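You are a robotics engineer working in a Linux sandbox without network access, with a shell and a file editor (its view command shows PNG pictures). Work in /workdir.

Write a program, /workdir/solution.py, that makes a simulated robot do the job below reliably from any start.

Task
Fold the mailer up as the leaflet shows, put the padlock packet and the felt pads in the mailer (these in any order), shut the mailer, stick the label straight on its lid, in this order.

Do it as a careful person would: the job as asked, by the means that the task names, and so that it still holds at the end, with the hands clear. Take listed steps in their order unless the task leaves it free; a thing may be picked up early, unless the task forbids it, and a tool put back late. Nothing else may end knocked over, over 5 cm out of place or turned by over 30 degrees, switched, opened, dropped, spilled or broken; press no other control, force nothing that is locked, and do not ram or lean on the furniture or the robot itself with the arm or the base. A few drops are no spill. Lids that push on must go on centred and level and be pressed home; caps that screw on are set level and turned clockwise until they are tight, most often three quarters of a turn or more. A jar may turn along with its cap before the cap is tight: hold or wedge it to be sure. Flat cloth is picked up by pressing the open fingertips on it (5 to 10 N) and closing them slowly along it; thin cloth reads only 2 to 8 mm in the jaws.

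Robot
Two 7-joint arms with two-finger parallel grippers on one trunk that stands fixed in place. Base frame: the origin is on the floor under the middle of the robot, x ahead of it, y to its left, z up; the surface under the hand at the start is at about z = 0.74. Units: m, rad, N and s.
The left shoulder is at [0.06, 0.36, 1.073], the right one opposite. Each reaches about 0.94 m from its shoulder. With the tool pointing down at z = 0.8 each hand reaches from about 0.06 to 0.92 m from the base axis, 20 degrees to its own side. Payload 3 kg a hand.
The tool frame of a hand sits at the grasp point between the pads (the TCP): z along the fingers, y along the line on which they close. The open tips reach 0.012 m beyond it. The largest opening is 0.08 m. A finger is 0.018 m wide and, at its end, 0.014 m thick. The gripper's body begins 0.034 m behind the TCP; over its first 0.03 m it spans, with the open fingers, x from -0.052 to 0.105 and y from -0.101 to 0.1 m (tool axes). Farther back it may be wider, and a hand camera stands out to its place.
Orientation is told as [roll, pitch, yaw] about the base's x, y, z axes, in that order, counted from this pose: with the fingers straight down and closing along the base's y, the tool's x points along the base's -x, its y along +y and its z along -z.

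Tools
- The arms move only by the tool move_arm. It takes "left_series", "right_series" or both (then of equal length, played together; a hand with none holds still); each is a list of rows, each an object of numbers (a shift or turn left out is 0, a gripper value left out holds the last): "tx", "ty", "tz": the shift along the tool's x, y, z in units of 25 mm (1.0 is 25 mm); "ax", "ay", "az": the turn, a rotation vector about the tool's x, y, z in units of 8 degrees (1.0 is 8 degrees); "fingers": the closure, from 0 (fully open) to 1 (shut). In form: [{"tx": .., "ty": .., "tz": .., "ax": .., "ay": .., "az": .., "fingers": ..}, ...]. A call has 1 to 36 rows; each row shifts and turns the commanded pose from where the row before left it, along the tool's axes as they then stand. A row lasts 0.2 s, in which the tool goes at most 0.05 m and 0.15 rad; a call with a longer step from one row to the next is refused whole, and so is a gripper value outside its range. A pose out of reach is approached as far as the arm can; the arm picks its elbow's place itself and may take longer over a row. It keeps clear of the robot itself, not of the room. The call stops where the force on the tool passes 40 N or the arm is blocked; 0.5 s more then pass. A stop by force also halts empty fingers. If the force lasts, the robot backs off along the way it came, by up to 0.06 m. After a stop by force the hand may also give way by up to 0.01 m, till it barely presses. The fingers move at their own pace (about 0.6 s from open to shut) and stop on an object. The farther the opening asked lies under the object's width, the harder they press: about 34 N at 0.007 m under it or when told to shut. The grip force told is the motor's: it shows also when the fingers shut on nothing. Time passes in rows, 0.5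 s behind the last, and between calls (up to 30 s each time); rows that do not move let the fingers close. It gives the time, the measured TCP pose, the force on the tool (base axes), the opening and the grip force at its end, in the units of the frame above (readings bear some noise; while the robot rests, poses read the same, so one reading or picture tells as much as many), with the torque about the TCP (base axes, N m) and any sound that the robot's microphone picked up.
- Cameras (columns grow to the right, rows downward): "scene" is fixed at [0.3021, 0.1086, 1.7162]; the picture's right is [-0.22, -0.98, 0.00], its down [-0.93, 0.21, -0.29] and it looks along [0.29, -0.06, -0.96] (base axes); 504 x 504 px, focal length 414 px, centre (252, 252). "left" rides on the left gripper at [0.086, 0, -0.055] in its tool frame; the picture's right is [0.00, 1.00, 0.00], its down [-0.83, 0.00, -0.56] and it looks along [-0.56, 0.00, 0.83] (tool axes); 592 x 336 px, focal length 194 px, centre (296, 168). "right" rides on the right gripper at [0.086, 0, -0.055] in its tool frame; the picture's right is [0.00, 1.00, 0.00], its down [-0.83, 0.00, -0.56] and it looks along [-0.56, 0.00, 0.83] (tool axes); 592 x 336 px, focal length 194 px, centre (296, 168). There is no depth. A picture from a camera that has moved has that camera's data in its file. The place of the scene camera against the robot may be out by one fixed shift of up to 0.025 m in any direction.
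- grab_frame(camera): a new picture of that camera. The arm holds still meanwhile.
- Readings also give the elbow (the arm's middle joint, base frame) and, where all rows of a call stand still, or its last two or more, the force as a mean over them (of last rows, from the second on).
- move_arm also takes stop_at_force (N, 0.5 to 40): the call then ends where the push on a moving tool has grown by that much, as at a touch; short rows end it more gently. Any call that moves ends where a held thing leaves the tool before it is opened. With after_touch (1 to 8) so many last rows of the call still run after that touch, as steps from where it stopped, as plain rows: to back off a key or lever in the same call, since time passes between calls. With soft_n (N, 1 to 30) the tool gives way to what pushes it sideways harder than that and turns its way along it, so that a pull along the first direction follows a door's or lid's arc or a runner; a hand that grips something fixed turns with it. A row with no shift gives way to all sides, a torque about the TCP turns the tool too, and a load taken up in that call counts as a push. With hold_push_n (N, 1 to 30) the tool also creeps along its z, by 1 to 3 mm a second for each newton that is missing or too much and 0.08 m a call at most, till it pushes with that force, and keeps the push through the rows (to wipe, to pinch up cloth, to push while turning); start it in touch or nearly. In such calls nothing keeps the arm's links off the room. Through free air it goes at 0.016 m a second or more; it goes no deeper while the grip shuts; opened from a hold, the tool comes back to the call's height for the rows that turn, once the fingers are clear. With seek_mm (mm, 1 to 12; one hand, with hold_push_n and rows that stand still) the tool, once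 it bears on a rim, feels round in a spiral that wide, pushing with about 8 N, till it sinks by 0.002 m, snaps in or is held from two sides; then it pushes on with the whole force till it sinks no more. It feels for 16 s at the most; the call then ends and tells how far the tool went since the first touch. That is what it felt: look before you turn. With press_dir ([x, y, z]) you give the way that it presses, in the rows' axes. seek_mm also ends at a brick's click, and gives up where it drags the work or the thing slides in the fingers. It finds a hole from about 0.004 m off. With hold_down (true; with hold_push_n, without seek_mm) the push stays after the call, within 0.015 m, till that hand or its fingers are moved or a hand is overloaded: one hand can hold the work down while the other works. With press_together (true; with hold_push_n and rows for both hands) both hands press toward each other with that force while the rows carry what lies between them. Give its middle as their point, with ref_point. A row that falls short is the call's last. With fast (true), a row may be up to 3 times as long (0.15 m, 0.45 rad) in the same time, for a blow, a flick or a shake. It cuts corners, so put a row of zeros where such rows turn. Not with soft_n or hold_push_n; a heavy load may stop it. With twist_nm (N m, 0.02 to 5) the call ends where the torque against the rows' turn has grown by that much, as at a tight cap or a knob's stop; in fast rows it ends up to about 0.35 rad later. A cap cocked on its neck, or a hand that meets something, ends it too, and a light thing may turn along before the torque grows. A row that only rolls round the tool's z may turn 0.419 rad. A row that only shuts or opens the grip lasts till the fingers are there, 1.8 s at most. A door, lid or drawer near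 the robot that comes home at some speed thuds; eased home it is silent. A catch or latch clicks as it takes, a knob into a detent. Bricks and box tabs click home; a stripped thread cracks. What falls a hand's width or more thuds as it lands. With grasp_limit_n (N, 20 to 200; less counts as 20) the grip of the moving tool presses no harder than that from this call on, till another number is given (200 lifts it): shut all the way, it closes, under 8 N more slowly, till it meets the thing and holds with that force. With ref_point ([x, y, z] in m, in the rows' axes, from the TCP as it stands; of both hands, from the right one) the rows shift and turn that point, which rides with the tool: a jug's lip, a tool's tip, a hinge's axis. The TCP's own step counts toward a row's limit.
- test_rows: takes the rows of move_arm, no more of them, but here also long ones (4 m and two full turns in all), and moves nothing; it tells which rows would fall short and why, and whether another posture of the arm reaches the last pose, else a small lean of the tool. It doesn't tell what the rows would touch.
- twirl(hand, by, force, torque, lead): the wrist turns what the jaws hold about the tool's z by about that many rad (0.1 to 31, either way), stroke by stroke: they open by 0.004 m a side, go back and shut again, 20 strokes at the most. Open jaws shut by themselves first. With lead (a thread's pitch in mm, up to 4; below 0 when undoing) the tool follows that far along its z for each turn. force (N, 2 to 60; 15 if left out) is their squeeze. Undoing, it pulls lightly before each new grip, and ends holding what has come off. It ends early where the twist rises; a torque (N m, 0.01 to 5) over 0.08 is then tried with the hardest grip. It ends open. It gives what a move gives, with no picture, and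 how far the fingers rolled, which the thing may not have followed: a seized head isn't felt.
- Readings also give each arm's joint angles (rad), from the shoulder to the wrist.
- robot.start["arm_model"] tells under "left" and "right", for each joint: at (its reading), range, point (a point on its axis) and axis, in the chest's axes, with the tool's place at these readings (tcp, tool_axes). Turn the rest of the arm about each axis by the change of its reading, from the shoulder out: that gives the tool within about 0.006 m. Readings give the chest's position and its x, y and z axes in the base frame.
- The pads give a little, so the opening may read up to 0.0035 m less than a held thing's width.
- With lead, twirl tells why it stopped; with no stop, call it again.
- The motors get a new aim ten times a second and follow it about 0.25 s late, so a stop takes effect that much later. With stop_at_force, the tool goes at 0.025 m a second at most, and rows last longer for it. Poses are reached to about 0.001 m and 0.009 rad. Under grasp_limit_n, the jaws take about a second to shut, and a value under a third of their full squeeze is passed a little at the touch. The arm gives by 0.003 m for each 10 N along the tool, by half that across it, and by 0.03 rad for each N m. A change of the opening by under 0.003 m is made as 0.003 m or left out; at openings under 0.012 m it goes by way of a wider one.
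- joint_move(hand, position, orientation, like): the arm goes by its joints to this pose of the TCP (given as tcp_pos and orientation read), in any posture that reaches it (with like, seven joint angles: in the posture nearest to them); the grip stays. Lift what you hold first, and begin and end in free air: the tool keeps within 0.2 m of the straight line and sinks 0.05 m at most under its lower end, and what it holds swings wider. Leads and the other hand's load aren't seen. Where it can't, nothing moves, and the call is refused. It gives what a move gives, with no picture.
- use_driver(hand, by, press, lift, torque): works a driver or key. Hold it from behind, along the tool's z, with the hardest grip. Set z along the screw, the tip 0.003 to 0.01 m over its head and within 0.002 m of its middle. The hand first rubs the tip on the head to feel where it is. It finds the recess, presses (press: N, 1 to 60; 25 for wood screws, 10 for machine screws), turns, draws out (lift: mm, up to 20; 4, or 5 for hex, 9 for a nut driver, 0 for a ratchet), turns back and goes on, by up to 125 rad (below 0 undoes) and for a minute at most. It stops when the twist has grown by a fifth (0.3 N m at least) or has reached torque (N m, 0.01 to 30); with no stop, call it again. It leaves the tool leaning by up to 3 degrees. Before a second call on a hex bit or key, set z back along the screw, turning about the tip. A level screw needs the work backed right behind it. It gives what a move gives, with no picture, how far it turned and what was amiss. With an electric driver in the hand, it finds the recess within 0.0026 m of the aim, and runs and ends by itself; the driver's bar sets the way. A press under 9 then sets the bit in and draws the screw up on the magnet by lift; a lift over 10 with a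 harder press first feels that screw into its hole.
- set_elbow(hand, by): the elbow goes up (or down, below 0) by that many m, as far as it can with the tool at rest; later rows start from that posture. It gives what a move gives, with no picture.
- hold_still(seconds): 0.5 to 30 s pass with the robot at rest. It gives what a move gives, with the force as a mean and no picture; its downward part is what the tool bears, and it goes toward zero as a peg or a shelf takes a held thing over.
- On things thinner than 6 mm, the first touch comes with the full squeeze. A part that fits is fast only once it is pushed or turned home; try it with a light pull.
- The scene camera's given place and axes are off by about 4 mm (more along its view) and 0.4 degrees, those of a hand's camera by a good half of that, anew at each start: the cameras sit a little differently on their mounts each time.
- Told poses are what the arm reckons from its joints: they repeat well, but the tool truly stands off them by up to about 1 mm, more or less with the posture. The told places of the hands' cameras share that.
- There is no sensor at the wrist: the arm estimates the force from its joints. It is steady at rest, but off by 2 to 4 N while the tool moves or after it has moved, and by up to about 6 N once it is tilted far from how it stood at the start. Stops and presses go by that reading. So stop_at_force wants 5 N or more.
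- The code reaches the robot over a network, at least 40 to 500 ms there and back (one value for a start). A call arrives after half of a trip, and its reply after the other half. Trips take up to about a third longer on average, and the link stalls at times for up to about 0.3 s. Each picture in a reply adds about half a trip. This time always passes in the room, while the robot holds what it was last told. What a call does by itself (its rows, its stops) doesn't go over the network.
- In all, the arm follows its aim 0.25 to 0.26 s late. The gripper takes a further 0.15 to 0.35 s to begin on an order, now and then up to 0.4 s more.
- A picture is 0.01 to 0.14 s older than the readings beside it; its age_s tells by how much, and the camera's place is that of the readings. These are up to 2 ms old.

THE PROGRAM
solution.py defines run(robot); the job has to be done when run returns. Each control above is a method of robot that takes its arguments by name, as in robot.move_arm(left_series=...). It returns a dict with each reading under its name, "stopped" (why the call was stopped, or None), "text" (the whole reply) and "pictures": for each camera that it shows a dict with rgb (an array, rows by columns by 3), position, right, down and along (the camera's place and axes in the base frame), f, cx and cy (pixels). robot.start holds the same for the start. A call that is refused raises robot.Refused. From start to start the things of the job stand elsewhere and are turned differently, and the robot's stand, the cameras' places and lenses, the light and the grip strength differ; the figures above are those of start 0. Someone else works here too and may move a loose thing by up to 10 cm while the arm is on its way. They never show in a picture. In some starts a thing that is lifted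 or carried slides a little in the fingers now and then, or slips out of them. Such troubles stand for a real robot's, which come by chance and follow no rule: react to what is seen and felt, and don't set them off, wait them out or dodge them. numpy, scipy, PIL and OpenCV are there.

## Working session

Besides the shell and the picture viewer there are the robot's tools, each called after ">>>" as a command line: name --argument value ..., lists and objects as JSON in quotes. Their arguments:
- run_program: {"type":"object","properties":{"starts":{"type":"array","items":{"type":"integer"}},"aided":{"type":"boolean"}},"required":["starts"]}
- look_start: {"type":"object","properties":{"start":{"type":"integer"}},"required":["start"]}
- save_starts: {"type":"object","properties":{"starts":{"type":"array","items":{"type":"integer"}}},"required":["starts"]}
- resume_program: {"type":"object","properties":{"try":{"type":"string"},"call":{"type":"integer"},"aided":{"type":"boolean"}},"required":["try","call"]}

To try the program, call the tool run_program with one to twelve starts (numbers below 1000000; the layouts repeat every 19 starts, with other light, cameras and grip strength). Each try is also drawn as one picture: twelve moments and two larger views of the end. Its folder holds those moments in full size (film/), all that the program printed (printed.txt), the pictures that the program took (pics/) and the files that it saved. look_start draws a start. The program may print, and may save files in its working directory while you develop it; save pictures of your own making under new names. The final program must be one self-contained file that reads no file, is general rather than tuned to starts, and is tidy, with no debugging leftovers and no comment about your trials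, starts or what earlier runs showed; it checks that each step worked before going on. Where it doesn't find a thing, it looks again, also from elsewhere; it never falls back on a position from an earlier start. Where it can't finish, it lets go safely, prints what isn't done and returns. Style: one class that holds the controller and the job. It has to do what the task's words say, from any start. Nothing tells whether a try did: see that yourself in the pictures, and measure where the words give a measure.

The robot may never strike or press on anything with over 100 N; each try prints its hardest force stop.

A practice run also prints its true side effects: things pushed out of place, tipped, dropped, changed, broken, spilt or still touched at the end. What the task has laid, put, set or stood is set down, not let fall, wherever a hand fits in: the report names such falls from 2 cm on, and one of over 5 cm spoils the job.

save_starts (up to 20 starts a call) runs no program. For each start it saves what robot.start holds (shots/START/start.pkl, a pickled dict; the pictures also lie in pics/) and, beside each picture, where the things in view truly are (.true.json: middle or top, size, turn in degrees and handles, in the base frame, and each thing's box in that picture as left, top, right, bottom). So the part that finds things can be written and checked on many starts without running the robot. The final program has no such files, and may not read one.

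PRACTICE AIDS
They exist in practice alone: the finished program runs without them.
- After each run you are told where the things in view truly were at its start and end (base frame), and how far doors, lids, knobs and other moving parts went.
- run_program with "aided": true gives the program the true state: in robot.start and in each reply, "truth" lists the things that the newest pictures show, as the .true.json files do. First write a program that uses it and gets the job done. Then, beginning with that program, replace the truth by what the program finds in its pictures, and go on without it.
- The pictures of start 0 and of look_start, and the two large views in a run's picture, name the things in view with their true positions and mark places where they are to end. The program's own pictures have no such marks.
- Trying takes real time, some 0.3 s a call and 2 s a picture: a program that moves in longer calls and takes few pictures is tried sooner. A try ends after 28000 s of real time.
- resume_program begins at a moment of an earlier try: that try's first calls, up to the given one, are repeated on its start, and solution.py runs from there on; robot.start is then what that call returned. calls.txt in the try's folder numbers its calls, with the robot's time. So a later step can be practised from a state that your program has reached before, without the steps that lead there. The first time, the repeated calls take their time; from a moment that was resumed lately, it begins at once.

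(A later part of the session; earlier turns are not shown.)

```bash
cd /workdir && sed -n 420,800p job.py
```

```text
    def work(self, side, path, **options):
        return self.move({side: self.on_box(side, path)}, **options)

    def both(self, path, **options):
        self.move({side: self.on_box(side, path) for side in HAND}, **options)

    def holds_card(self, side):
        return 1.2 < self.gap(side) < 5

    def press(self, side, point, azimuth, pitch, force=19., card=3., hover=40.):
        """Press both open fingertips on flat card at a point of the mailer."""
        touch = pose_at((*point, card - 1.2), azimuth, pitch, spot=(9 * np.sign(pitch), 0, TIP))
        self.work(side, [(shifted(touch, w=hover), OPEN), shifted(touch, w=5)])
        self.work(side, [shifted(touch, w=-0.3 * force)], step=3.)

    def feel(self, side, depth):
        """Go down by a depth, or until something is touched."""
        self.play(self.goals({side: [shifted(self.aim[side], w=-depth)]}, 0.), 4., {'stop_at_force': 8.})
        self.aim[side] = self.told[side] = np.r_[self.aim[side][:2], self.measured(side)[2], self.aim[side][3:]]

    def bear(self, side, force):
        """Go down in small steps until the hand presses with a force."""
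        force += self.force(side)[2]
        for _ in range(7):
            missing = force - self.force(side)[2]
            if missing < 2.5:
                return True
            self.move({side: [shifted(self.aim[side], w=-0.25 * min(missing, 16))]}, step=2.)
        return False

    def lift(self, side, height):
        pose = self.aim[side].copy()
        self.move({side: [shifted(pose, w=4), shifted(pose, w=9), shifted(pose, w=height - pose[2])]})

    def swing(self, side, pose, posture=ELBOW_OUT, place=None):
        """Rise above everything, go by the joints to a pose with the arm near a posture, and come down to it."""
        place = self.box if place is None else place
        like = [*posture[:6], posture[6] - np.radians(pose[3] + 90 + side * place[2])]
        pose = placed(np.array(pose, float), place, side)
        if posture == self.posture[side] and np.all(abs(pose - self.aim[side]) < (50, 50, 80, 20, 20, 20)):
            return self.move({side: [pose]})
        self.posture[side] = posture
        tool = TO_BENCH.T @ axes(pose) * [-1, 1, -1]
        for height in (SAFE, SAFE + 50, SAFE + 100):
            if self.aim[side][2] < height - 20:
                self.move({side: [shifted(self.aim[side], w=height - self.aim[side][2])]}, step=45.)
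            above = shifted(pose, w=max(0, height - pose[2]))
            try:
                self.reply = self.robot.joint_move(hand=HAND[side], position=list(TO_BENCH.T @ above[:3] / 1000 + TABLE),
                                                   orientation=list(Rotation.from_matrix(tool).as_euler('xyz')), like=like)
            except self.robot.Refused:
                continue
            self.aim[side] = self.told[side] = above
            break
        if not np.allclose(self.aim[side], pose):
            self.move({side: [above, pose]}, step=45.)

    def release(self, side, opening=50.):
        """Open the fingers and draw back along them."""
        pose = self.aim[side]
        self.move({side: [(pose, opening)] * 4 + [shifted(pose, *(-60 * axes(pose)[:, 2]))]})

    def drag(self, side, goal, gain=1.):
        """Slide the mailer, which the hand holds, to a place."""
        grip = relative_pose(self.aim[side], self.box)
        self.move({side: [placed(grip, self.box + (goal - self.box) * gain * k / 8) for k in range(1, 9)]}, step=6.)
        self.box = goal

    # ---- looking

    def picture(self, side):
        picture = remounted(self.robot.grab_frame(camera=HAND[side])['pictures'][HAND[side]], self.mount[side])
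        return {**picture, 'side': side, 'card': card_evidence(picture, self.edge)}

    def survey(self):
        """Find the table's edge, the blank and what stands around it, and trim the cameras on the blank."""
        for attempt in range(4):
            for side in HAND:
                self.swing(side, (200, 470 + 30 * attempt, 440, -90, -15, 0), ELBOW_UP, (0, 0, 0))
            high = [self.picture(side) for side in HAND]
            self.edge = table_edge(high)
            for picture in high:
                picture['card'] = card_evidence(picture, self.edge)
            place, _, share = cover_card(high, (0, self.edge + 150, 0), {}, reach=100)
            if share < 0.75:
                continue
            for side in HAND:
                self.swing(side, ABOVE_CORNER, place=place)
            near = [self.picture(side) for side in HAND]
            self.box = cover_card(near, place, {})[0]
            if np.all(abs(self.box - place) < (12, 12, 2)):
                break
        else:
            raise Trouble('the blank is not found')
        self.box, _, self.mount = trace_card(high + near, self.box, {}, trim=True)
        high = [remounted(picture, self.mount[picture['side']]) for picture in high]
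        self.edge = table_edge(high)
        self.around = {side: dark_thing(picture, side, height, self.edge) for side, picture, height in zip(HAND, high, (14, 72))}

    def look(self, *sides, held=False, unsure=()):
        """Find the mailer and its loose folds again; tells how far it is from where it was expected."""
        self.views = pictures = [self.picture(side) for side in sides]
        place, folds, self.share = cover_card(pictures, self.box, self.folds, unsure)
        if self.share < 0.7 and not held:
            place, folds, self.share = cover_card(pictures, self.box, self.folds, unsure, reach=100)
        place, folds, _ = trace_card(pictures, place, folds, sorted(self.loose))
        if held:
            place[1:] = self.box[1:]
        if len(sides) == 2:
            self.folds = folds
        moved = np.linalg.norm((place - self.box) * (1, 1, 2))
        self.box = place
        return moved

    def look_from_aside(self, unsure=()):
        for side in HAND:
            self.swing(side, ASIDE)
        return self.look(LEFT, RIGHT, unsure=unsure)

    def looks_more_like(self, folds):
        """Whether the last pictures agree clearly better with other folds than with those noted."""
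        return covered(self.views, self.box, {**self.folds, **folds}) > covered(self.views, self.box, self.folds) + 100

    def expect(self, folds, loose=True):
        """Note what folds should be by now; loose ones are measured at each look."""
        self.folds.update(folds)
        self.loose = self.loose | set(folds) if loose else self.loose - set(folds)

    def free_place(self, wish, rows, needs):
        """The place near a wish, at one of the given v, where the areas needed are clear of board and feeder.

        needs: {side: [(u as far as, v from, v to), ...]} in the mailer's frame.
        """
        def cost(place):
            clear = 25.
            for side, areas in needs.items():
                u, v = (self.around[side] - place).T
                for extent, front, back in areas:
                    clear = np.min(np.max([side * u - extent, front - v, v - back], axis=0), initial=clear)
            return np.linalg.norm(np.subtract(place, wish)) - 8 * clear
        return np.array([*min(((u, v) for u in range(-160, 161, 10) for v in rows), key=cost), 0.])

    # ---- walls

    def slide_to_edge(self):
        """Push the blank by the corners behind its side walls until it lies square and its front wall overhangs."""
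        flat = [(232, -60, 60), (150, -122, 122), (142, 122, 235)]
        goal = self.free_place((40, self.edge), [self.edge + 97], {LEFT: flat, RIGHT: flat + [(190, 60, 130)]})
        corner = pose_at((158.8, 68, 0.6), 40, -23, spot=(-9, 0, TIP))
        for _ in range(5):
            self.both([(ABOVE_CORNER, SHUT)])
            if self.look(LEFT, RIGHT) > 25:
                continue
            if np.all(abs(self.box - goal) < (15, 6, 2)):
                return
            self.both([shifted(corner, 8, 8, 110), shifted(corner, 8, 8, 8)])
            self.both([shifted(corner, 8, 8), corner], step=4.)
            self.move({side: [placed(corner, self.box + (goal - self.box) * k / 6, side) for k in range(1, 7)] for side in HAND},
                      step=8.)
            self.box = goal
            self.both([shifted(corner, 4, 4, 6), shifted(corner, 4, 4, 110)])
        raise Trouble('the blank does not come to the edge of the table')

    def crease_walls(self):
        """Bend the creases of front and back wall so far that a finger fits under the front wall and under the lid."""
        self.move({LEFT: self.on_box(LEFT, [pose_at((220, 0, 230), 10)]), RIGHT: self.on_box(RIGHT, [pose_at((70, 50, 150), 90, 10)])})
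        self.press(RIGHT, (42, 28), 90, 28)
        place = self.box
        if self.look(LEFT) < 8:
            self.box = (place + self.box) / 2
            self.work(LEFT, self.TO_FRONT)
            self.bend_front_crease()
            self.lift(RIGHT, 30)
            self.press(RIGHT, (45, 95), 90, 28, hover=6.)
            self.bend_back_crease()
            self.expect({'base': 27., 'front wall': 38., 'back wall': 27.})
            self.work(LEFT, [pose_at((80, -105, 170), 80, -15)])
        self.lift(RIGHT, 40)
        self.move({LEFT: self.on_box(LEFT, [pose_at((170, -20, 240), 30), ABOVE_CORNER]),
                   RIGHT: self.on_box(RIGHT, [pose_at((70, 130, 150), 90, 20), ABOVE_CORNER])})
        self.look(LEFT, RIGHT, unsure=[name for name in ('base', 'back wall') if name in self.folds])
        return self.folds.get('back wall', 0) > 17

    def fold_walls(self):
        for _ in range(3):
            self.slide_to_edge()
            if self.crease_walls():
                break
        else:
            raise Trouble('the walls do not come off the table')
        for _ in range(3):
            self.swing(LEFT, (260, 60, 260, 0, -10, 0), ELBOW_UP)
            self.swing(RIGHT, (90, 0, SAFE, -90, 0, 0), ELBOW_IN)
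            self.tip_onto_base()
            self.expect({'base': 0.}, loose=False)
            place = self.box
            if self.look(LEFT) < 10:
                self.box = (place + self.box) / 2
                self.fold_back_wall()
            self.lift(RIGHT, 30)
            self.work(RIGHT, [pose_at((20, -40, 120), -90, 10), pose_at((150, 0, SAFE), -90)])
            self.swing(RIGHT, (170, 70, SAFE, 90, 0, 0))
            self.swing(LEFT, (250, 20, SAFE, 10, 0, 0))
            self.look(LEFT, RIGHT, unsure=['back wall'])
            if self.folds['back wall'] > 66:
                break
        else:
            raise Trouble('the back wall does not stand')
        for _ in range(4):
            self.hold_outer_wall()
            self.work(LEFT, self.TO_FRONT)
            self.fold_front_wall()
            self.move({LEFT: self.on_box(LEFT, [pose_at((90, -90, 150), 60, -10), pose_at((180, -20, 220), 20), pose_at((250, 20, 250), 10)]),
                       RIGHT: self.on_box(RIGHT, [pose_at((180, 35, 130), 90), pose_at((170, 70, 260), 90)])})
            self.look(LEFT, RIGHT)
            if self.folds['front wall'] > 85:
                return
        raise Trouble('the front wall does not stand')

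    @staticmethod
    def on_wall(end, angle, radius, pitch):
        """Shut fingertips against the outside of the front (-1) or back (1) wall."""
        return pose_at((45, end * (59 + radius * cos(angle) + 1.5 * sin(angle)), 1.5 + radius * sin(angle) - 1.5 * cos(angle)),
                       90, end * pitch, spot=(-9 * end, 0, TIP))

    def bend_front_crease(self):
        def arc(angle):
            return self.on_wall(-1, angle, np.interp(angle, [-9, 10, 40], [57, 55, 50]), np.interp(angle, [-9, 30], [20, 30]))
        start = arc(-9)
        outside = self.on_wall(-1, -9, 70, 13)
        self.work(LEFT, [(shifted(outside, w=70), SHUT), outside, start]
                  + [arc(a) for a in range(-5, 81, 5)], wait=2.)
        self.work(LEFT, [arc(a) for a in range(70, 29, -10)] + [shifted(arc(30), v=-10)])

    def bend_back_crease(self):
        """With the back wall held down, raise the base by the front wall."""
        def arc(angle):
            radius = np.interp(angle, [8, 25], [160, 146])
            return pose_at((40, 59 - radius * cos(angle), 1.5 + radius * sin(angle)), 90,
                           -np.interp(angle, [8, 40], [30, 42]), spot=(9, 0, TIP))
        self.work(LEFT, [arc(a) for a in range(8, 45, 4)])
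        self.work(LEFT, [arc(a) for a in range(50, 81, 6)], wait=3.)
        self.work(LEFT, [arc(a) for a in range(74, 43, -10)] + [shifted(arc(44), v=-35)])

    def tip_onto_base(self):
        def arc(angle):
            return pose_at((10, 59 - 99 * cos(angle), 3 + 99 * sin(angle)), -90, np.interp(angle, [5, 30], [18, 0]), spot=(9, 0, TIP))
        self.work(RIGHT, [(shifted(arc(45), w=80), OPEN), arc(45)])
        self.work(RIGHT, [arc(a) for a in range(40, 4, -5)], step=6.)
        self.press(RIGHT, (10, -40), -90, 18, hover=6.)

    def fold_back_wall(self):
        """Lift the lid by the tuck flap's side, slide down behind it and press the back wall over."""
        def hook(angle, radius=205., u=72.):
            azimuth = np.interp(angle, [40, 90], [0, 90])
            out = 1.5 + 14 * sin(angle) * cos(azimuth)
            point = (u, 59 + radius * cos(angle) + out * sin(angle), 1.5 + radius * sin(angle) - out * cos(angle))
            pose = pose_at(point, azimuth, np.interp(angle, [40, 90], [28, 42]), spot=(-9, 0, TIP))
            return swung(pose, point, (0, 1, 0), np.interp(angle, [70, 90], [0, 12]) * (radius > 130))

        def arc(angle):
            return self.on_wall(1, angle, 78, np.interp(angle, [90, 150], [45, 32]))
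        first = self.folds['back wall'] + 0.7 * self.folds.get('lid', 0) - 11
        start = hook(first)
        self.work(LEFT, [(shifted(start, u=70, w=130), SHUT), shifted(start, u=45, w=10)])
        self.expect({'lid': self.folds.get('lid', 0.)})
        # The fingers cross the flap's crease at a slant, so that they do not catch on it.
        down = [(185, 74), (181, 63), (177, 52), (173, 41), (168, 30), (150, 45), (125, 45), (100, 45), (80, 45)]
        if self.push(LEFT, [hook(a) for a in np.linspace(first, 90, 15)] + [hook(90, *spot) for spot in down]
                     + [arc(a) for a in (*range(90, 126, 5), *range(127, 146))], wait=3.):
            self.work(LEFT, [arc(a) for a in range(140, 79, -10)] + [shifted(arc(80), v=70, w=10), shifted(arc(80), u=150, v=70, w=50)])
            self.expect({'back wall': 75., 'lid': -13., 'left back ear': -10., 'right back ear': -10.})
        else:
            self.expect({'back wall': 50.})
        self.work(LEFT, [pose_at((290, 170, SAFE), 45, 10)])

    def hold_outer_wall(self):
        hold = pose_at((163, 15, 1.8), 90, 15, spot=(9, 0, TIP))
        self.work(RIGHT, [(shifted(hold, u=20, v=20, w=110), OPEN), shifted(hold, u=15, w=30), shifted(hold, w=6)])
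        self.work(RIGHT, [shifted(hold, w=-6.5)], step=3.)

    def fold_front_wall(self):
        def arc(angle):
            return shifted(self.on_wall(-1, angle, np.interp(angle, [100, 140], [52, 57]), 30), u=-8)
        first = int(min(self.folds['front wall'] - 8, 70))
        self.work(LEFT, [(shifted(arc(first), v=-25, w=50), SHUT), shifted(arc(first), v=-25)])
        if self.push(LEFT, [arc(a) for a in (*range(first, 138, 4), *np.arange(139, 164, 0.5))], wait=3.):
            self.work(LEFT, [arc(a) for a in range(150, 69, -10)] + [shifted(arc(70), v=-15, w=40)])
            self.expect({'front wall': 90., 'left front ear': -20., 'right front ear': -20.})
        else:
            self.expect({'front wall': 70.})
        self.lift(RIGHT, 40)

    # ---- sides

    def pinch_front_wall(self, side):
        self.work(side, [(shifted(HOLD, u=25, w=60), 50), shifted(HOLD, u=12, w=30), HOLD, (HOLD, SHUT)], wait=1.)
        self.work(side, [shifted(HOLD, w=-1.5)])
        return self.holds_card(side)

    def take_front_wall(self, side):
        """Pinch the front wall, looking for it again as long as the fingers miss it."""
        for _ in range(3):
            self.work(side, [pose_at((130, -50, 190), 0)])
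            if self.pinch_front_wall(side):
                return self.expect({'front wall': 90.})
            self.release(side)
            self.look_from_aside()
        raise Trouble('the front wall cannot be gripped')

    def bring_clear(self, wish, needs):
        """Slide the mailer by its front wall to a free place; the left hand keeps hold of it."""
        rows = np.arange(max(410, self.edge + 90), max(460, self.edge + 130), 10)
        for _ in range(4):
            if not self.holds_card(LEFT):
                self.take_front_wall(LEFT)
            self.drag(LEFT, self.free_place((wish, 460), rows, needs))
            if self.holds_card(LEFT):
                return
            self.release(LEFT)
            self.look_from_aside()
        raise Trouble('the mailer slips out of the fingers')

    def fold_left_side(self):
        for _ in range(3):
            self.bring_clear(50, {LEFT: [(232, -60, 60)], RIGHT: [(232, -90, 60), (145, 60, 130)]})
            self.swing(RIGHT, (170, -40, 200, 0, 10, 0))
            self.pinch_front_wall(RIGHT)
            self.release(LEFT)
            self.work(LEFT, [pose_at((220, -20, SAFE), 0, 0)])
            raised = self.raise_side(LEFT)
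            self.release(RIGHT)
            self.both([ASIDE])
            if raised:
                break
            self.look(LEFT, RIGHT)
        else:
            raise Trouble('the left wall does not come up')
        for _ in range(3):
            self.take_flap(RIGHT)
            self.stand_lid(RIGHT, -12., 8.)
            if self.lock_side(LEFT):
                return self.bend_lid_back()
            self.release(RIGHT, OPEN)
            self.expect({'back wall': 75.})
        raise Trouble('the left wall does not lock')

    def fold_right_side(self):
        needs = {LEFT: [(105, -60, 60)], RIGHT: [(305, -140, 150), (200, 150, 230), (390, -25, 40)]}
        self.swing(LEFT, (170, -40, 200, 0, 10, 0))
        self.look(LEFT, RIGHT)
        for step, failure in ((self.raise_side, 'come up'), (self.lock_side, 'lock')):
            for _ in range(3):
                if not self.holds_card(LEFT):
                    self.bring_clear(-50, needs)
                if step(RIGHT):
                    break
                self.release(LEFT)
                self.look_from_aside()
            else:
                raise Trouble(f'the right wall does not {failure}')
        self.swing(RIGHT, (370, 450, SAFE, 0, 0, 0), place=(0, 0, 0))
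        self.bring_clear(0, {LEFT: [(235, -140, 190)], RIGHT: [(230, -30, 30), (141, -60, 130)]})
        self.release(LEFT)

    def raise_side(self, side):
        """While the other hand holds the front wall, fold a side's ears in and bend its wall up."""
        def seen(*parts):
            self.work(side, [view])
            self.look(side, held=True)
            missed = [f'{HAND[side]} {part}' for part in parts if self.looks_more_like({f'{HAND[side]} {part}': 0.})]
            self.expect(dict.fromkeys(missed, 0.))
            return not missed
        view = pose_at((250, 0, 200), -30)
        self.swing(side, view)
        self.look(side, held=True)
        for _ in range(2):
            if not self.holds_card(-side):
                return False
            self.fold_ears(side)
            if seen('front ear', 'back ear'):
```

```bash
cd /workdir && sed -n 800,1177p job.py
```

```text
            if seen('front ear', 'back ear'):
                break
        self.raise_side_wall(side)
        return seen('outer wall')

    @staticmethod
    def on_ear(end, angle):
        """The back of the inner open finger against the outside of the front (-1) or back (1) ear."""
        along, out = np.array([cos(angle), -end * sin(angle)]), np.array([sin(angle), end * cos(angle)])
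        middle = (95, 59 * end) + 38 * along + (9 * abs(out[1]) + 8.5 * abs(out[0]) + 1.5) * out
        return pose_at((*middle, 36), -90, 15 * end, spot=(0, 48.5, TIP))

    def fold_ears(self, side):
        def fork(angle):
            point = (95 + 43 * cos(angle) + 2 * sin(angle), 59 - 43 * sin(angle) + 2 * cos(angle), 34)
            return pose_at(point, -np.interp(angle, [0, 90], [0, 65]), np.interp(angle, [10, 70], [24, 10]),
                           spot=(0, -25, TIP))
        start = shifted(fork(-20), v=28)
        self.work(side, [(shifted(start, u=70, w=90), 50), shifted(start, u=35, w=15), start])
        self.work(side, [fork(a) for a in range(-20, 101, 15)], wait=2.)
        self.work(side, [fork(75), shifted(fork(55), u=10, v=-10, w=45)])
        start = self.on_ear(1, 35)
        self.work(side, [(shifted(start, u=25, v=-25, w=40), OPEN), shifted(start, u=25, v=-15), start])
        self.work(side, [self.on_ear(1, a) for a in range(60, 166, 15)], wait=4.)
        self.work(side, [self.on_ear(1, a) for a in range(140, 79, -20)])
        start = self.on_ear(-1, -50)
        self.work(side, [shifted(self.on_ear(1, 80), v=-20, w=45), shifted(start, w=45), start])
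        self.work(side, [self.on_ear(-1, a) for a in range(-40, 156, 15)], wait=4.)
        self.work(side, [self.on_ear(-1, a) for a in range(140, 79, -20)] + [shifted(self.on_ear(-1, 80), u=10, w=50)])
        self.expect({f'{HAND[side]} front ear': 87., f'{HAND[side]} back ear': 87.})

    @staticmethod
    def on_side_wall(angle):
        """Shut fingertips against the outside of the side wall, near its end."""
        point = (98 + 118 * cos(angle) + 1.5 * sin(angle), np.interp(angle, [40, 65], [0, -35]), 1.5 + 118 * sin(angle) - 1.5 * cos(angle))
        return pose_at(point, 0, np.interp(angle, [20, 60, 90], [25, 30, 25]), spot=(-9, 0, TIP))

    def raise_side_wall(self, side):
        """Tilt the mailer so that the fingers fit under the side wall, and bend the wall up."""
        def tilted(angle):
            return swung(shifted(hold, w=1.5), placed(pose_at((160, 0, 0), 0), self.box, holder)[:3],
                         (-sin(self.box[2]), cos(self.box[2]), 0), holder * angle)
        holder, hold, arc = -side, self.aim[-side], self.on_side_wall
        self.move({holder: [tilted(a) for a in (3, 6, 9.5)],
                   side: self.on_box(side, [pose_at((260, 0, 160), -10, 10), (pose_at((270, 0, 110), 0, 25), SHUT)])})
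        self.work(side, [shifted(arc(18), u=40), arc(18), arc(27)])
        self.move({holder: [tilted(a) for a in (6, 3, 0)] + [hold], side: self.on_box(side, [arc(a) for a in (32, 37, 42, 47)])})
        self.work(side, [arc(a) for a in range(55, 91, 7)], wait=2.)
        self.work(side, [arc(a) for a in range(80, 39, -10)] + [shifted(arc(40), u=40, w=30)])
        self.expect({f'{HAND[side]} outer wall': 46.})

    def crease_wall_top(self, side):
        """Stand the side wall up and bend its upper half inward."""
        def over(angle):
            return pose_at((93 - 45 * sin(angle) + 1.5 * cos(angle), -35, 66 + 45 * cos(angle) + 1.5 * sin(angle)),
                           0, np.interp(angle, [0, 60], [25, 10]), spot=(-9, 0, TIP))
        arc = self.on_side_wall
        self.work(side, [(shifted(arc(34), u=50, w=60), SHUT), shifted(arc(34), u=35)]
                  + [arc(a) for a in range(34, 91, 7)] + [over(a) for a in range(10, 101, 10)], wait=3.)
        self.work(side, [over(a) for a in range(80, 19, -20)] + [shifted(over(20), u=50, w=20)])
        self.expect({f'{HAND[side]} outer wall': 48., f'{HAND[side]} wall top': 54.})

    def roll_inner_wall(self, side):
        """Roll the inner wall down over the ears and push its tabs home with the palm; tells whether they clicked."""
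        def fingers(inner, height, opening):
            return pose_at((inner, -8, height), -90, spot=(0, opening / 2, TIP)), opening

        def astride(height, opening):
            return pose_at((95.5, -8, height), -90, 0, 6, spot=(0, 0, TIP)), opening
        self.work(side, [fingers(175, 135, OPEN), fingers(150, 100, OPEN)])
        self.work(side, [fingers(110, 100, OPEN), fingers(80, 92, OPEN), fingers(58, 78, OPEN)], step=10.)
        self.work(side, [fingers(48, 64, OPEN), fingers(46, 55, 70), fingers(48, 45, 56), fingers(52, 35, 50),
                         fingers(60, 26, 42), fingers(75, 26, 28)], step=5.)
        self.clicked = False
        self.work(side, [astride(26, SHUT)], step=5., wait=2.5)
        for opening in (8., 9.4, 6.5, 10.2):
            self.work(side, [astride(26, 26)] * 3 + [astride(26, opening)], step=5., wait=0.8)
            self.work(side, [astride(10, opening)], step=2.5, wait=0.4)
            self.work(side, [astride(10.5, 24)], step=0.1)
            if self.clicked:
                self.work(side, [fingers(80, 30, 30), fingers(80, 90, 30), pose_at((150, -20, 200), -90)])
                return True
        self.work(side, [fingers(70, 30, 45), fingers(55, 45, OPEN), fingers(55, 110, OPEN), pose_at((170, -20, 200), -90)], step=10.)
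        return False

    def lock_side(self, side):
        if f'{HAND[side]} wall top' not in self.folds:
            self.crease_wall_top(side)
        if not self.roll_inner_wall(side):
            self.expect({f'{HAND[side]} inner wall': 60.})
            return False
        parts = ('front ear', 'back ear', 'outer wall', 'wall top', 'inner wall')
        self.expect(dict.fromkeys(['front wall', 'back wall'] + [f'{HAND[side]} {part}' for part in parts], 90.), loose=False)
        return True

    def bend_lid_back(self):
        """Hold the locked wall and bend the lid back by its flap, so that the right wing is out of the way."""
        wall = pose_at((95, -8, 42), -90)
        self.work(LEFT, [(shifted(wall, w=50), 44), wall, (wall, SHUT)], wait=1.)
        self.work(LEFT, [shifted(wall, w=-1.5)])
        self.work(RIGHT, [self.on_flap(90, *folds) for folds in np.linspace((-12, 8), (-92, 105), 16)], wait=3.)
        self.work(RIGHT, [self.on_flap(90, *folds) for folds in np.linspace((-85, 98), (-50, 57), 6)])
        self.expect({'lid': -50., 'tuck flap': 57.})
        self.release(RIGHT)
        self.release(LEFT, 40.)
        self.move({LEFT: self.on_box(LEFT, [pose_at((150, -20, 200), -90)]), RIGHT: self.on_box(RIGHT, [ASIDE])})

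    # ---- packets

    def find_packet(self, name):
        """Look for a packet over the board, then over the mailer and between the two."""
        board = self.around[LEFT].mean(axis=0)
        for spot in (board, self.box[:2], (board + self.box[:2]) / 2 - (0, 80), board + (60, 60)):
            self.swing(LEFT, (-spot[0], spot[1] - 30, SAFE, -90, -10, 0), ELBOW_UP, (0, 0, 0))
            place, off = find_thing(self.picture(LEFT), name, 10, spot, 250)
            if off < 20:
                return place
        raise Trouble(f'the {name} cannot be found')

    def pick_packet(self, name):
        """Take a packet across its width, by its upper half; tells whether it is held."""
        width, _, height = SIZES[name]
        place = self.find_packet(name)
        for _ in range(3):
            over = pose_at((*place[:2], 115), (place[2] + 120) % 180 - 210)
            self.move({LEFT: [(shifted(over, w=max(0, self.aim[LEFT][2] - 140)), OPEN), over]})
            seen, off = find_thing(self.picture(LEFT), name, 14, place, 150)
            if off > 20:
                return False
            place, moved = seen, np.linalg.norm(seen[:2] - place[:2])
            if moved < 15:
                break
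        over = pose_at((*place[:2], 115), over[3] + (place[2] - over[3]) % 180 - 90)
        self.move({LEFT: [(over, width + 24), shifted(over, w=-62)]})
        self.feel(LEFT, 45)
        grip = shifted(self.aim[LEFT], w=height - 12)
        self.move({LEFT: [grip, grip, (grip, SHUT)]}, wait=1.2)
        held = abs(self.gap(LEFT) - width) < 6
        self.move({LEFT: [(grip, SHUT if held else OPEN)] * 4 + [shifted(grip, w=10), over]}, step=20.)
        return held

    def lay_packet(self, name, across):
        """Carry the packet round the lid and set it down in the mailer; tells whether it lies there."""
        width, _, height = SIZES[name]
        if relative_pose(self.aim[LEFT], self.box)[1] > 0:
            self.move({LEFT: [np.r_[min(self.aim[LEFT][0], self.box[0] - 255), self.box[1] - 10, self.aim[LEFT][2:]]]}, step=25.)
        self.move({LEFT: [placed(pose_at((-140, -20, 115), -90), self.box), placed(pose_at((across, -10, 115), -90), self.box)]}, step=25.)
        self.look(LEFT, RIGHT)
        hand = self.aim[LEFT]
        place, off = find_thing(self.picture(LEFT), name, hand[2] - height, hand, 80)
        if abs(self.gap(LEFT) - width) > 6:
            self.move({LEFT: [(hand, OPEN)]})
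            return False
        slid = relative_pose(np.r_[place[:2], hand[2:]], self.box)[1] - relative_pose(hand, self.box)[1] if off < 20 else 0
        over = placed(pose_at((across, 1 - np.clip(slid, -12, 12), 115), -90), self.box)
        self.move({LEFT: [over, shifted(over, w=-55)]}, step=20.)
        self.feel(LEFT, 26)
        down = self.aim[LEFT]
        self.move({LEFT: [(down, width + 8)] * 5 + [over]}, step=20.)
        self.move({LEFT: [(shifted(over, v=15, w=30), OPEN)]}, wait=0.6)
        return share_in_mailer(self.picture(LEFT), name, placed(pose_at((across, 0, 0), 0), self.box)) > 0.4

    def pack(self):
        self.swing(RIGHT, shifted(ASIDE, u=30))
        for name, across in (('padlock packet', 33), ('felt pads', -35)):
            if not any(self.pick_packet(name) and self.lay_packet(name, across) for _ in range(4)):
                raise Trouble(f'the {name} cannot be laid in the mailer')

    # ---- lid

    @staticmethod
    def on_flap(wall, lid, flap):
        """A grip on the end of the tuck flap, for given folds."""
        tool, shift = panel_frames((0, 0, 0), {'back wall': wall, 'lid': lid, 'tuck flap': flap})['tuck flap']
        lean = turn((1, 0, 0), wall - 90 + lid + flap) @ turn((0, 1, 0), 15)
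        return np.r_[tool @ (45, 275, 1.5) + shift, Rotation.from_matrix(lean).as_euler('ZYX', degrees=True)]

    def take_flap(self, side):
        """Look at the mailer and pinch its tuck flap."""
        for _ in range(3):
            self.look_from_aside()
            folds = [self.folds.get(name, 0.) for name in ('back wall', 'lid', 'tuck flap')]
            grip = self.on_flap(*folds)
            grip = swung(grip, grip[:3], (1, 0, 0), max(0, 70 - sum(folds)))
            self.work(side, [(shifted(grip, u=90, w=50), OPEN), shifted(grip, *(-45 * axes(grip)[:, 2])), grip, (grip, SHUT)], wait=1.)
            if self.holds_card(side):
                return self.expect({'tuck flap': folds[2] + max(0, 70 - sum(folds)) / 2})
            self.release(side, OPEN)
        raise Trouble('the tuck flap cannot be gripped')

    def stand_lid(self, side, lid, flap):
        """With the flap held, bring the back wall upright and lid and flap to angles, and press the mailer on the table."""
        now = [self.folds[name] for name in ('back wall', 'lid', 'tuck flap')]
        path = [self.on_flap(*folds) for folds in np.linspace(now, (90.5, lid, flap), 7)[1:]]
        self.work(side, path + [shifted(path[-1], w=-2.5)], step=8.)
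        self.expect({'lid': lid, 'tuck flap': flap})
        self.folds['back wall'] = 90.

    def fold_wing(self, side):
        """While the other hand holds the lid by its flap, fold a wing in."""
        def arc(angle):
            along, out = np.array([cos(angle), sin(angle)]), np.array([sin(angle), -cos(angle)])
            u, depth = (87.2, 0) + 42 * along + (9 * abs(out[1]) + 8.5 * abs(out[0]) + 1.5) * out
            point = (u, 59 - 70 * sin(lid) - depth * cos(lid), 64.4 + 70 * cos(lid) - depth * sin(lid))
            return pose_at(point, -90, 0, np.interp(angle, [0, 80], [-17, -10]), spot=(0, 48.5, TIP))
        lid, flap = -28., 40.
        self.take_flap(-side)
        self.stand_lid(-side, lid, flap)
        start = shifted(arc(-12), v=14)
        self.work(side, [(shifted(start, u=45, v=-40, w=60), OPEN), shifted(start, u=35), start])
        self.work(side, [arc(a) for a in range(5, 156, 15)], wait=3.)
        self.work(side, [arc(a) for a in range(140, 79, -20)] + [shifted(arc(80), u=50, w=30)])
        self.stand_lid(-side, -42., 54.)
        self.release(-side)
        self.both([ASIDE])
        self.expect({f'{HAND[side]} lid wing': 88.})

    def fold_wings(self):
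        for side in (RIGHT, LEFT):
            for _ in range(3):
                self.fold_wing(side)
                self.look(LEFT, RIGHT)
                if not self.looks_more_like({f'{HAND[side]} lid wing': 10.}):
                    break
                self.expect({f'{HAND[side]} lid wing': 10.})
            else:
                raise Trouble(f'the {HAND[side]} wing does not stay folded')

    def shut_lid(self):
        """Lead the lid down by its flap, squeeze the flap in behind the front wall and press the lid home."""
        def outside(panel, v, lid, flap=0.):
            rotation, shift = panel_frames((0, 0, 0), {'back wall': 90, 'lid': lid, 'tuck flap': flap})[panel]
            return rotation @ (-10, v, 0) + shift

        def lead(lid):
            return pose_at(outside('tuck flap', 267, lid, np.interp(lid, [0, 50], [58, 78])), 0, spot=(0, 35, TIP)), 70

        def astride(lid, flap):
            front, back = outside('tuck flap', 267, lid, flap), outside('lid', 207, lid)
            _, v, w = back - front
            return pose_at((front + back) / 2, 0, 0, np.degrees(np.arctan2(w, v)), spot=(0, 0, TIP)), np.hypot(v, w)

        def on_lid(lid, roll, opening):
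            return pose_at(outside('lid', 207, lid), 0, 0, roll, spot=(0, -opening / 2, TIP)), opening
        first = int(min(self.folds['lid'], 45)) - 14
        start, _ = lead(first)
        self.work(RIGHT, [(shifted(start, u=110, v=-40, w=80), 70), shifted(start, w=60), start])
        self.work(RIGHT, [lead(lid) for lid in range(first, 48, 5)])
        self.work(RIGHT, [astride(*folds) for folds in np.linspace((50, 80), (55, 118), 10)], wait=0.6)
        entered = self.push(RIGHT, [astride(lid, np.interp(lid, [59, 63, 69], [118, 115, 106])) for lid in range(57, 70, 2)])
        self.work(RIGHT, [on_lid(lid - 15 * (not entered), *grip) for lid, *grip in ((70, 22, 44), (71, 14, 56), (72, 8, 70))], wait=0.4)
        if entered and self.push(RIGHT, [on_lid(lid, 8, 70) for lid in range(74, 91, 2)]):
            self.bear(RIGHT, 12.)
        self.lift(RIGHT, 200)

    def close_mailer(self):
        self.fold_wings()
        wall = pose_at((100, 0, 69), 0, 42, spot=(0, 0, TIP))
        for _ in range(4):
            self.work(LEFT, [(shifted(wall, u=70, w=70), 60), shifted(wall, u=15, w=20), wall])
            if self.bear(LEFT, 20.):
                self.shut_lid()
                self.expect({'lid': 65., 'tuck flap': 75.})
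            self.lift(LEFT, 130)
            self.both([ASIDE])
            self.look(LEFT, RIGHT, unsure=['lid', 'tuck flap'])
            if self.folds['lid'] > 82:
                return self.expect({'lid': 90., 'tuck flap': 90., 'left lid wing': 90., 'right lid wing': 90.}, loose=False)
        raise Trouble('the lid does not stay shut')

    # ---- label

    @staticmethod
    def on_label(v, w, opening=SHUT):
        """The tip of the lower finger's face at a point, the hand pointing forward and 50 degrees down."""
        return pose_at((0, v, w), 0, 0, 40, spot=(0, opening / 2, TIP)), opening

    def find_label(self):
        spot = self.around[RIGHT].mean(axis=0) - (0, 40)
        for attempt in range(4):
            self.swing(RIGHT, (spot[0], spot[1] + 10, SAFE - 70 + 40 * attempt, -90, -20, 0), ELBOW_UP, (0, 0, 0))
            place, off = find_thing(self.picture(RIGHT), 'label', 75, spot, 150)
            if off < 8:
                return place
        raise Trouble('the label cannot be found')

    def pick_label(self):
        """Bend the overhanging end up with the lower finger, pinch it and peel the label off; tells whether it came off."""
        place = self.find_label()

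        def go(*steps, **options):
            self.move({RIGHT: [(placed(pose, place), opening) for pose, opening in (self.on_label(*step) for step in steps)]}, **options)
        self.swing(RIGHT, self.on_label(0, SAFE - 15, 28)[0], WRIST_OVER, place)
        go((-60, 110, 28), (-55, 63.5, 28))
        go((-33, 63.5, 28), *[(-31, 71, 20)] * 2, *[(-28, 79, 12)] * 2, (-23.5, 86, SHUT), step=4., wait=1.)
        go((8, 140), (22, 165), step=5.)
        return find_thing(self.picture(RIGHT), 'label', 75, place, 70)[1] > 8

    def lay_label(self):
        """Touch the far end down, lay the label on the lid and peel the finger off while the other hand holds it."""
        def hinge(angle, back=0., opening=SHUT):
            pose, _ = self.on_label(42.5 - 56.3 * cos(angle) - 13 * sin(40) - back, LID + 56.3 * sin(angle) + 13 * cos(40), opening)
            return shifted(pose, u=LABEL), opening
        self.work(RIGHT, [shifted(hinge(54)[0], w=40)], step=25.)
        self.look(LEFT)
        self.work(RIGHT, [shifted(hinge(54)[0], w=10)])
        self.work(RIGHT, [hinge(a) for a in (54, 46, 38, 30, 22, 14, 8, 2)], step=4.)
        hold = pose_at((-LABEL, 24, LID - 1), 80, 50, spot=(9, 0, TIP))
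        self.work(LEFT, [(pose_at((190, 120, 190), 70, 30), SHUT), shifted(hold, u=30, v=70, w=35), shifted(hold, v=15, w=10)])
        self.work(LEFT, [shifted(hold, w=3), shifted(hold, w=-4)], step=3.)
        self.work(RIGHT, [hinge(2, 0, opening) for opening in (5, 10, 10, 10)] + [hinge(3, 30, 10)], step=3.)
        self.work(RIGHT, [shifted(hinge(3, 60)[0], w=50)])
        self.work(LEFT, [shifted(hold, w=5), shifted(hold, v=40, w=40), pose_at((190, 120, 190), 70, 30), ASIDE])

    def smooth_label(self, place):
        """Press the label down along its length."""
        for along in (-28, 0, 28):
            touch = placed(pose_at((0, along, LID), -90, spot=(0, 0, TIP)), place)
            self.work(RIGHT, [(shifted(touch, w=30), 22), shifted(touch, w=4)])
            self.work(RIGHT, [shifted(touch, w=-4)], step=3., wait=0.6)
            self.work(RIGHT, [shifted(touch, w=30)])

    def label_on_lid(self):
        """The label's place in the mailer's frame, or None."""
        self.swing(RIGHT, (LABEL, 20, 170, -90, 0, 0))
        self.look(LEFT, RIGHT)
        place, off = find_thing(self.views[1], 'label', LID - 2, self.box, 120)
        return relative_pose(np.r_[place[:2], 0, place[2], 0, 0], self.box)[[0, 1, 3]] if off < 12 else None

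    def stick_label(self):
        for _ in range(4):
            if self.pick_label():
                self.lay_label()
                place = self.label_on_lid()
                if place is not None:
                    break
        else:
            raise Trouble('the label does not get onto the lid')
        self.smooth_label(place)
        place = self.label_on_lid()
        if place is None or abs(place[2]) > 6:
            raise Trouble('the label does not lie straight')

    # ---- the job

    def fold_mailer(self):
        self.survey()
        self.fold_walls()
        self.fold_left_side()
        self.fold_right_side()

    def let_go(self):
        """Set down a packet that is still held, open both hands and raise them."""
        for side, name in HAND.items():
            try:
                self.aim[side] = self.told[side] = self.measured(side)
                if self.gap(side) > 35 and self.reply[name + '_grip_force'] > 12:
                    self.feel(side, self.aim[side][2] - 15)
                self.release(side, min(OPEN, self.gap(side) + 30))
                self.lift(side, SAFE)
            except (Trouble, self.robot.Refused):
                print(f'The {name} hand cannot get clear.')

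    def run(self):
        steps = {'folding the mailer': self.fold_mailer, 'packing it': self.pack,
                 'shutting it': self.close_mailer, 'sticking the label on': self.stick_label}
        for index, step in enumerate(steps.values()):
            try:
                step()
            except (Trouble, self.robot.Refused) as trouble:
                self.let_go()
                print(f'Stopped: {trouble}. Not done: {", ".join(list(steps)[index:])}.')
                return
        print('The mailer is folded, packed, shut and labelled.')


def run(robot):
    Packer(robot).run()
```

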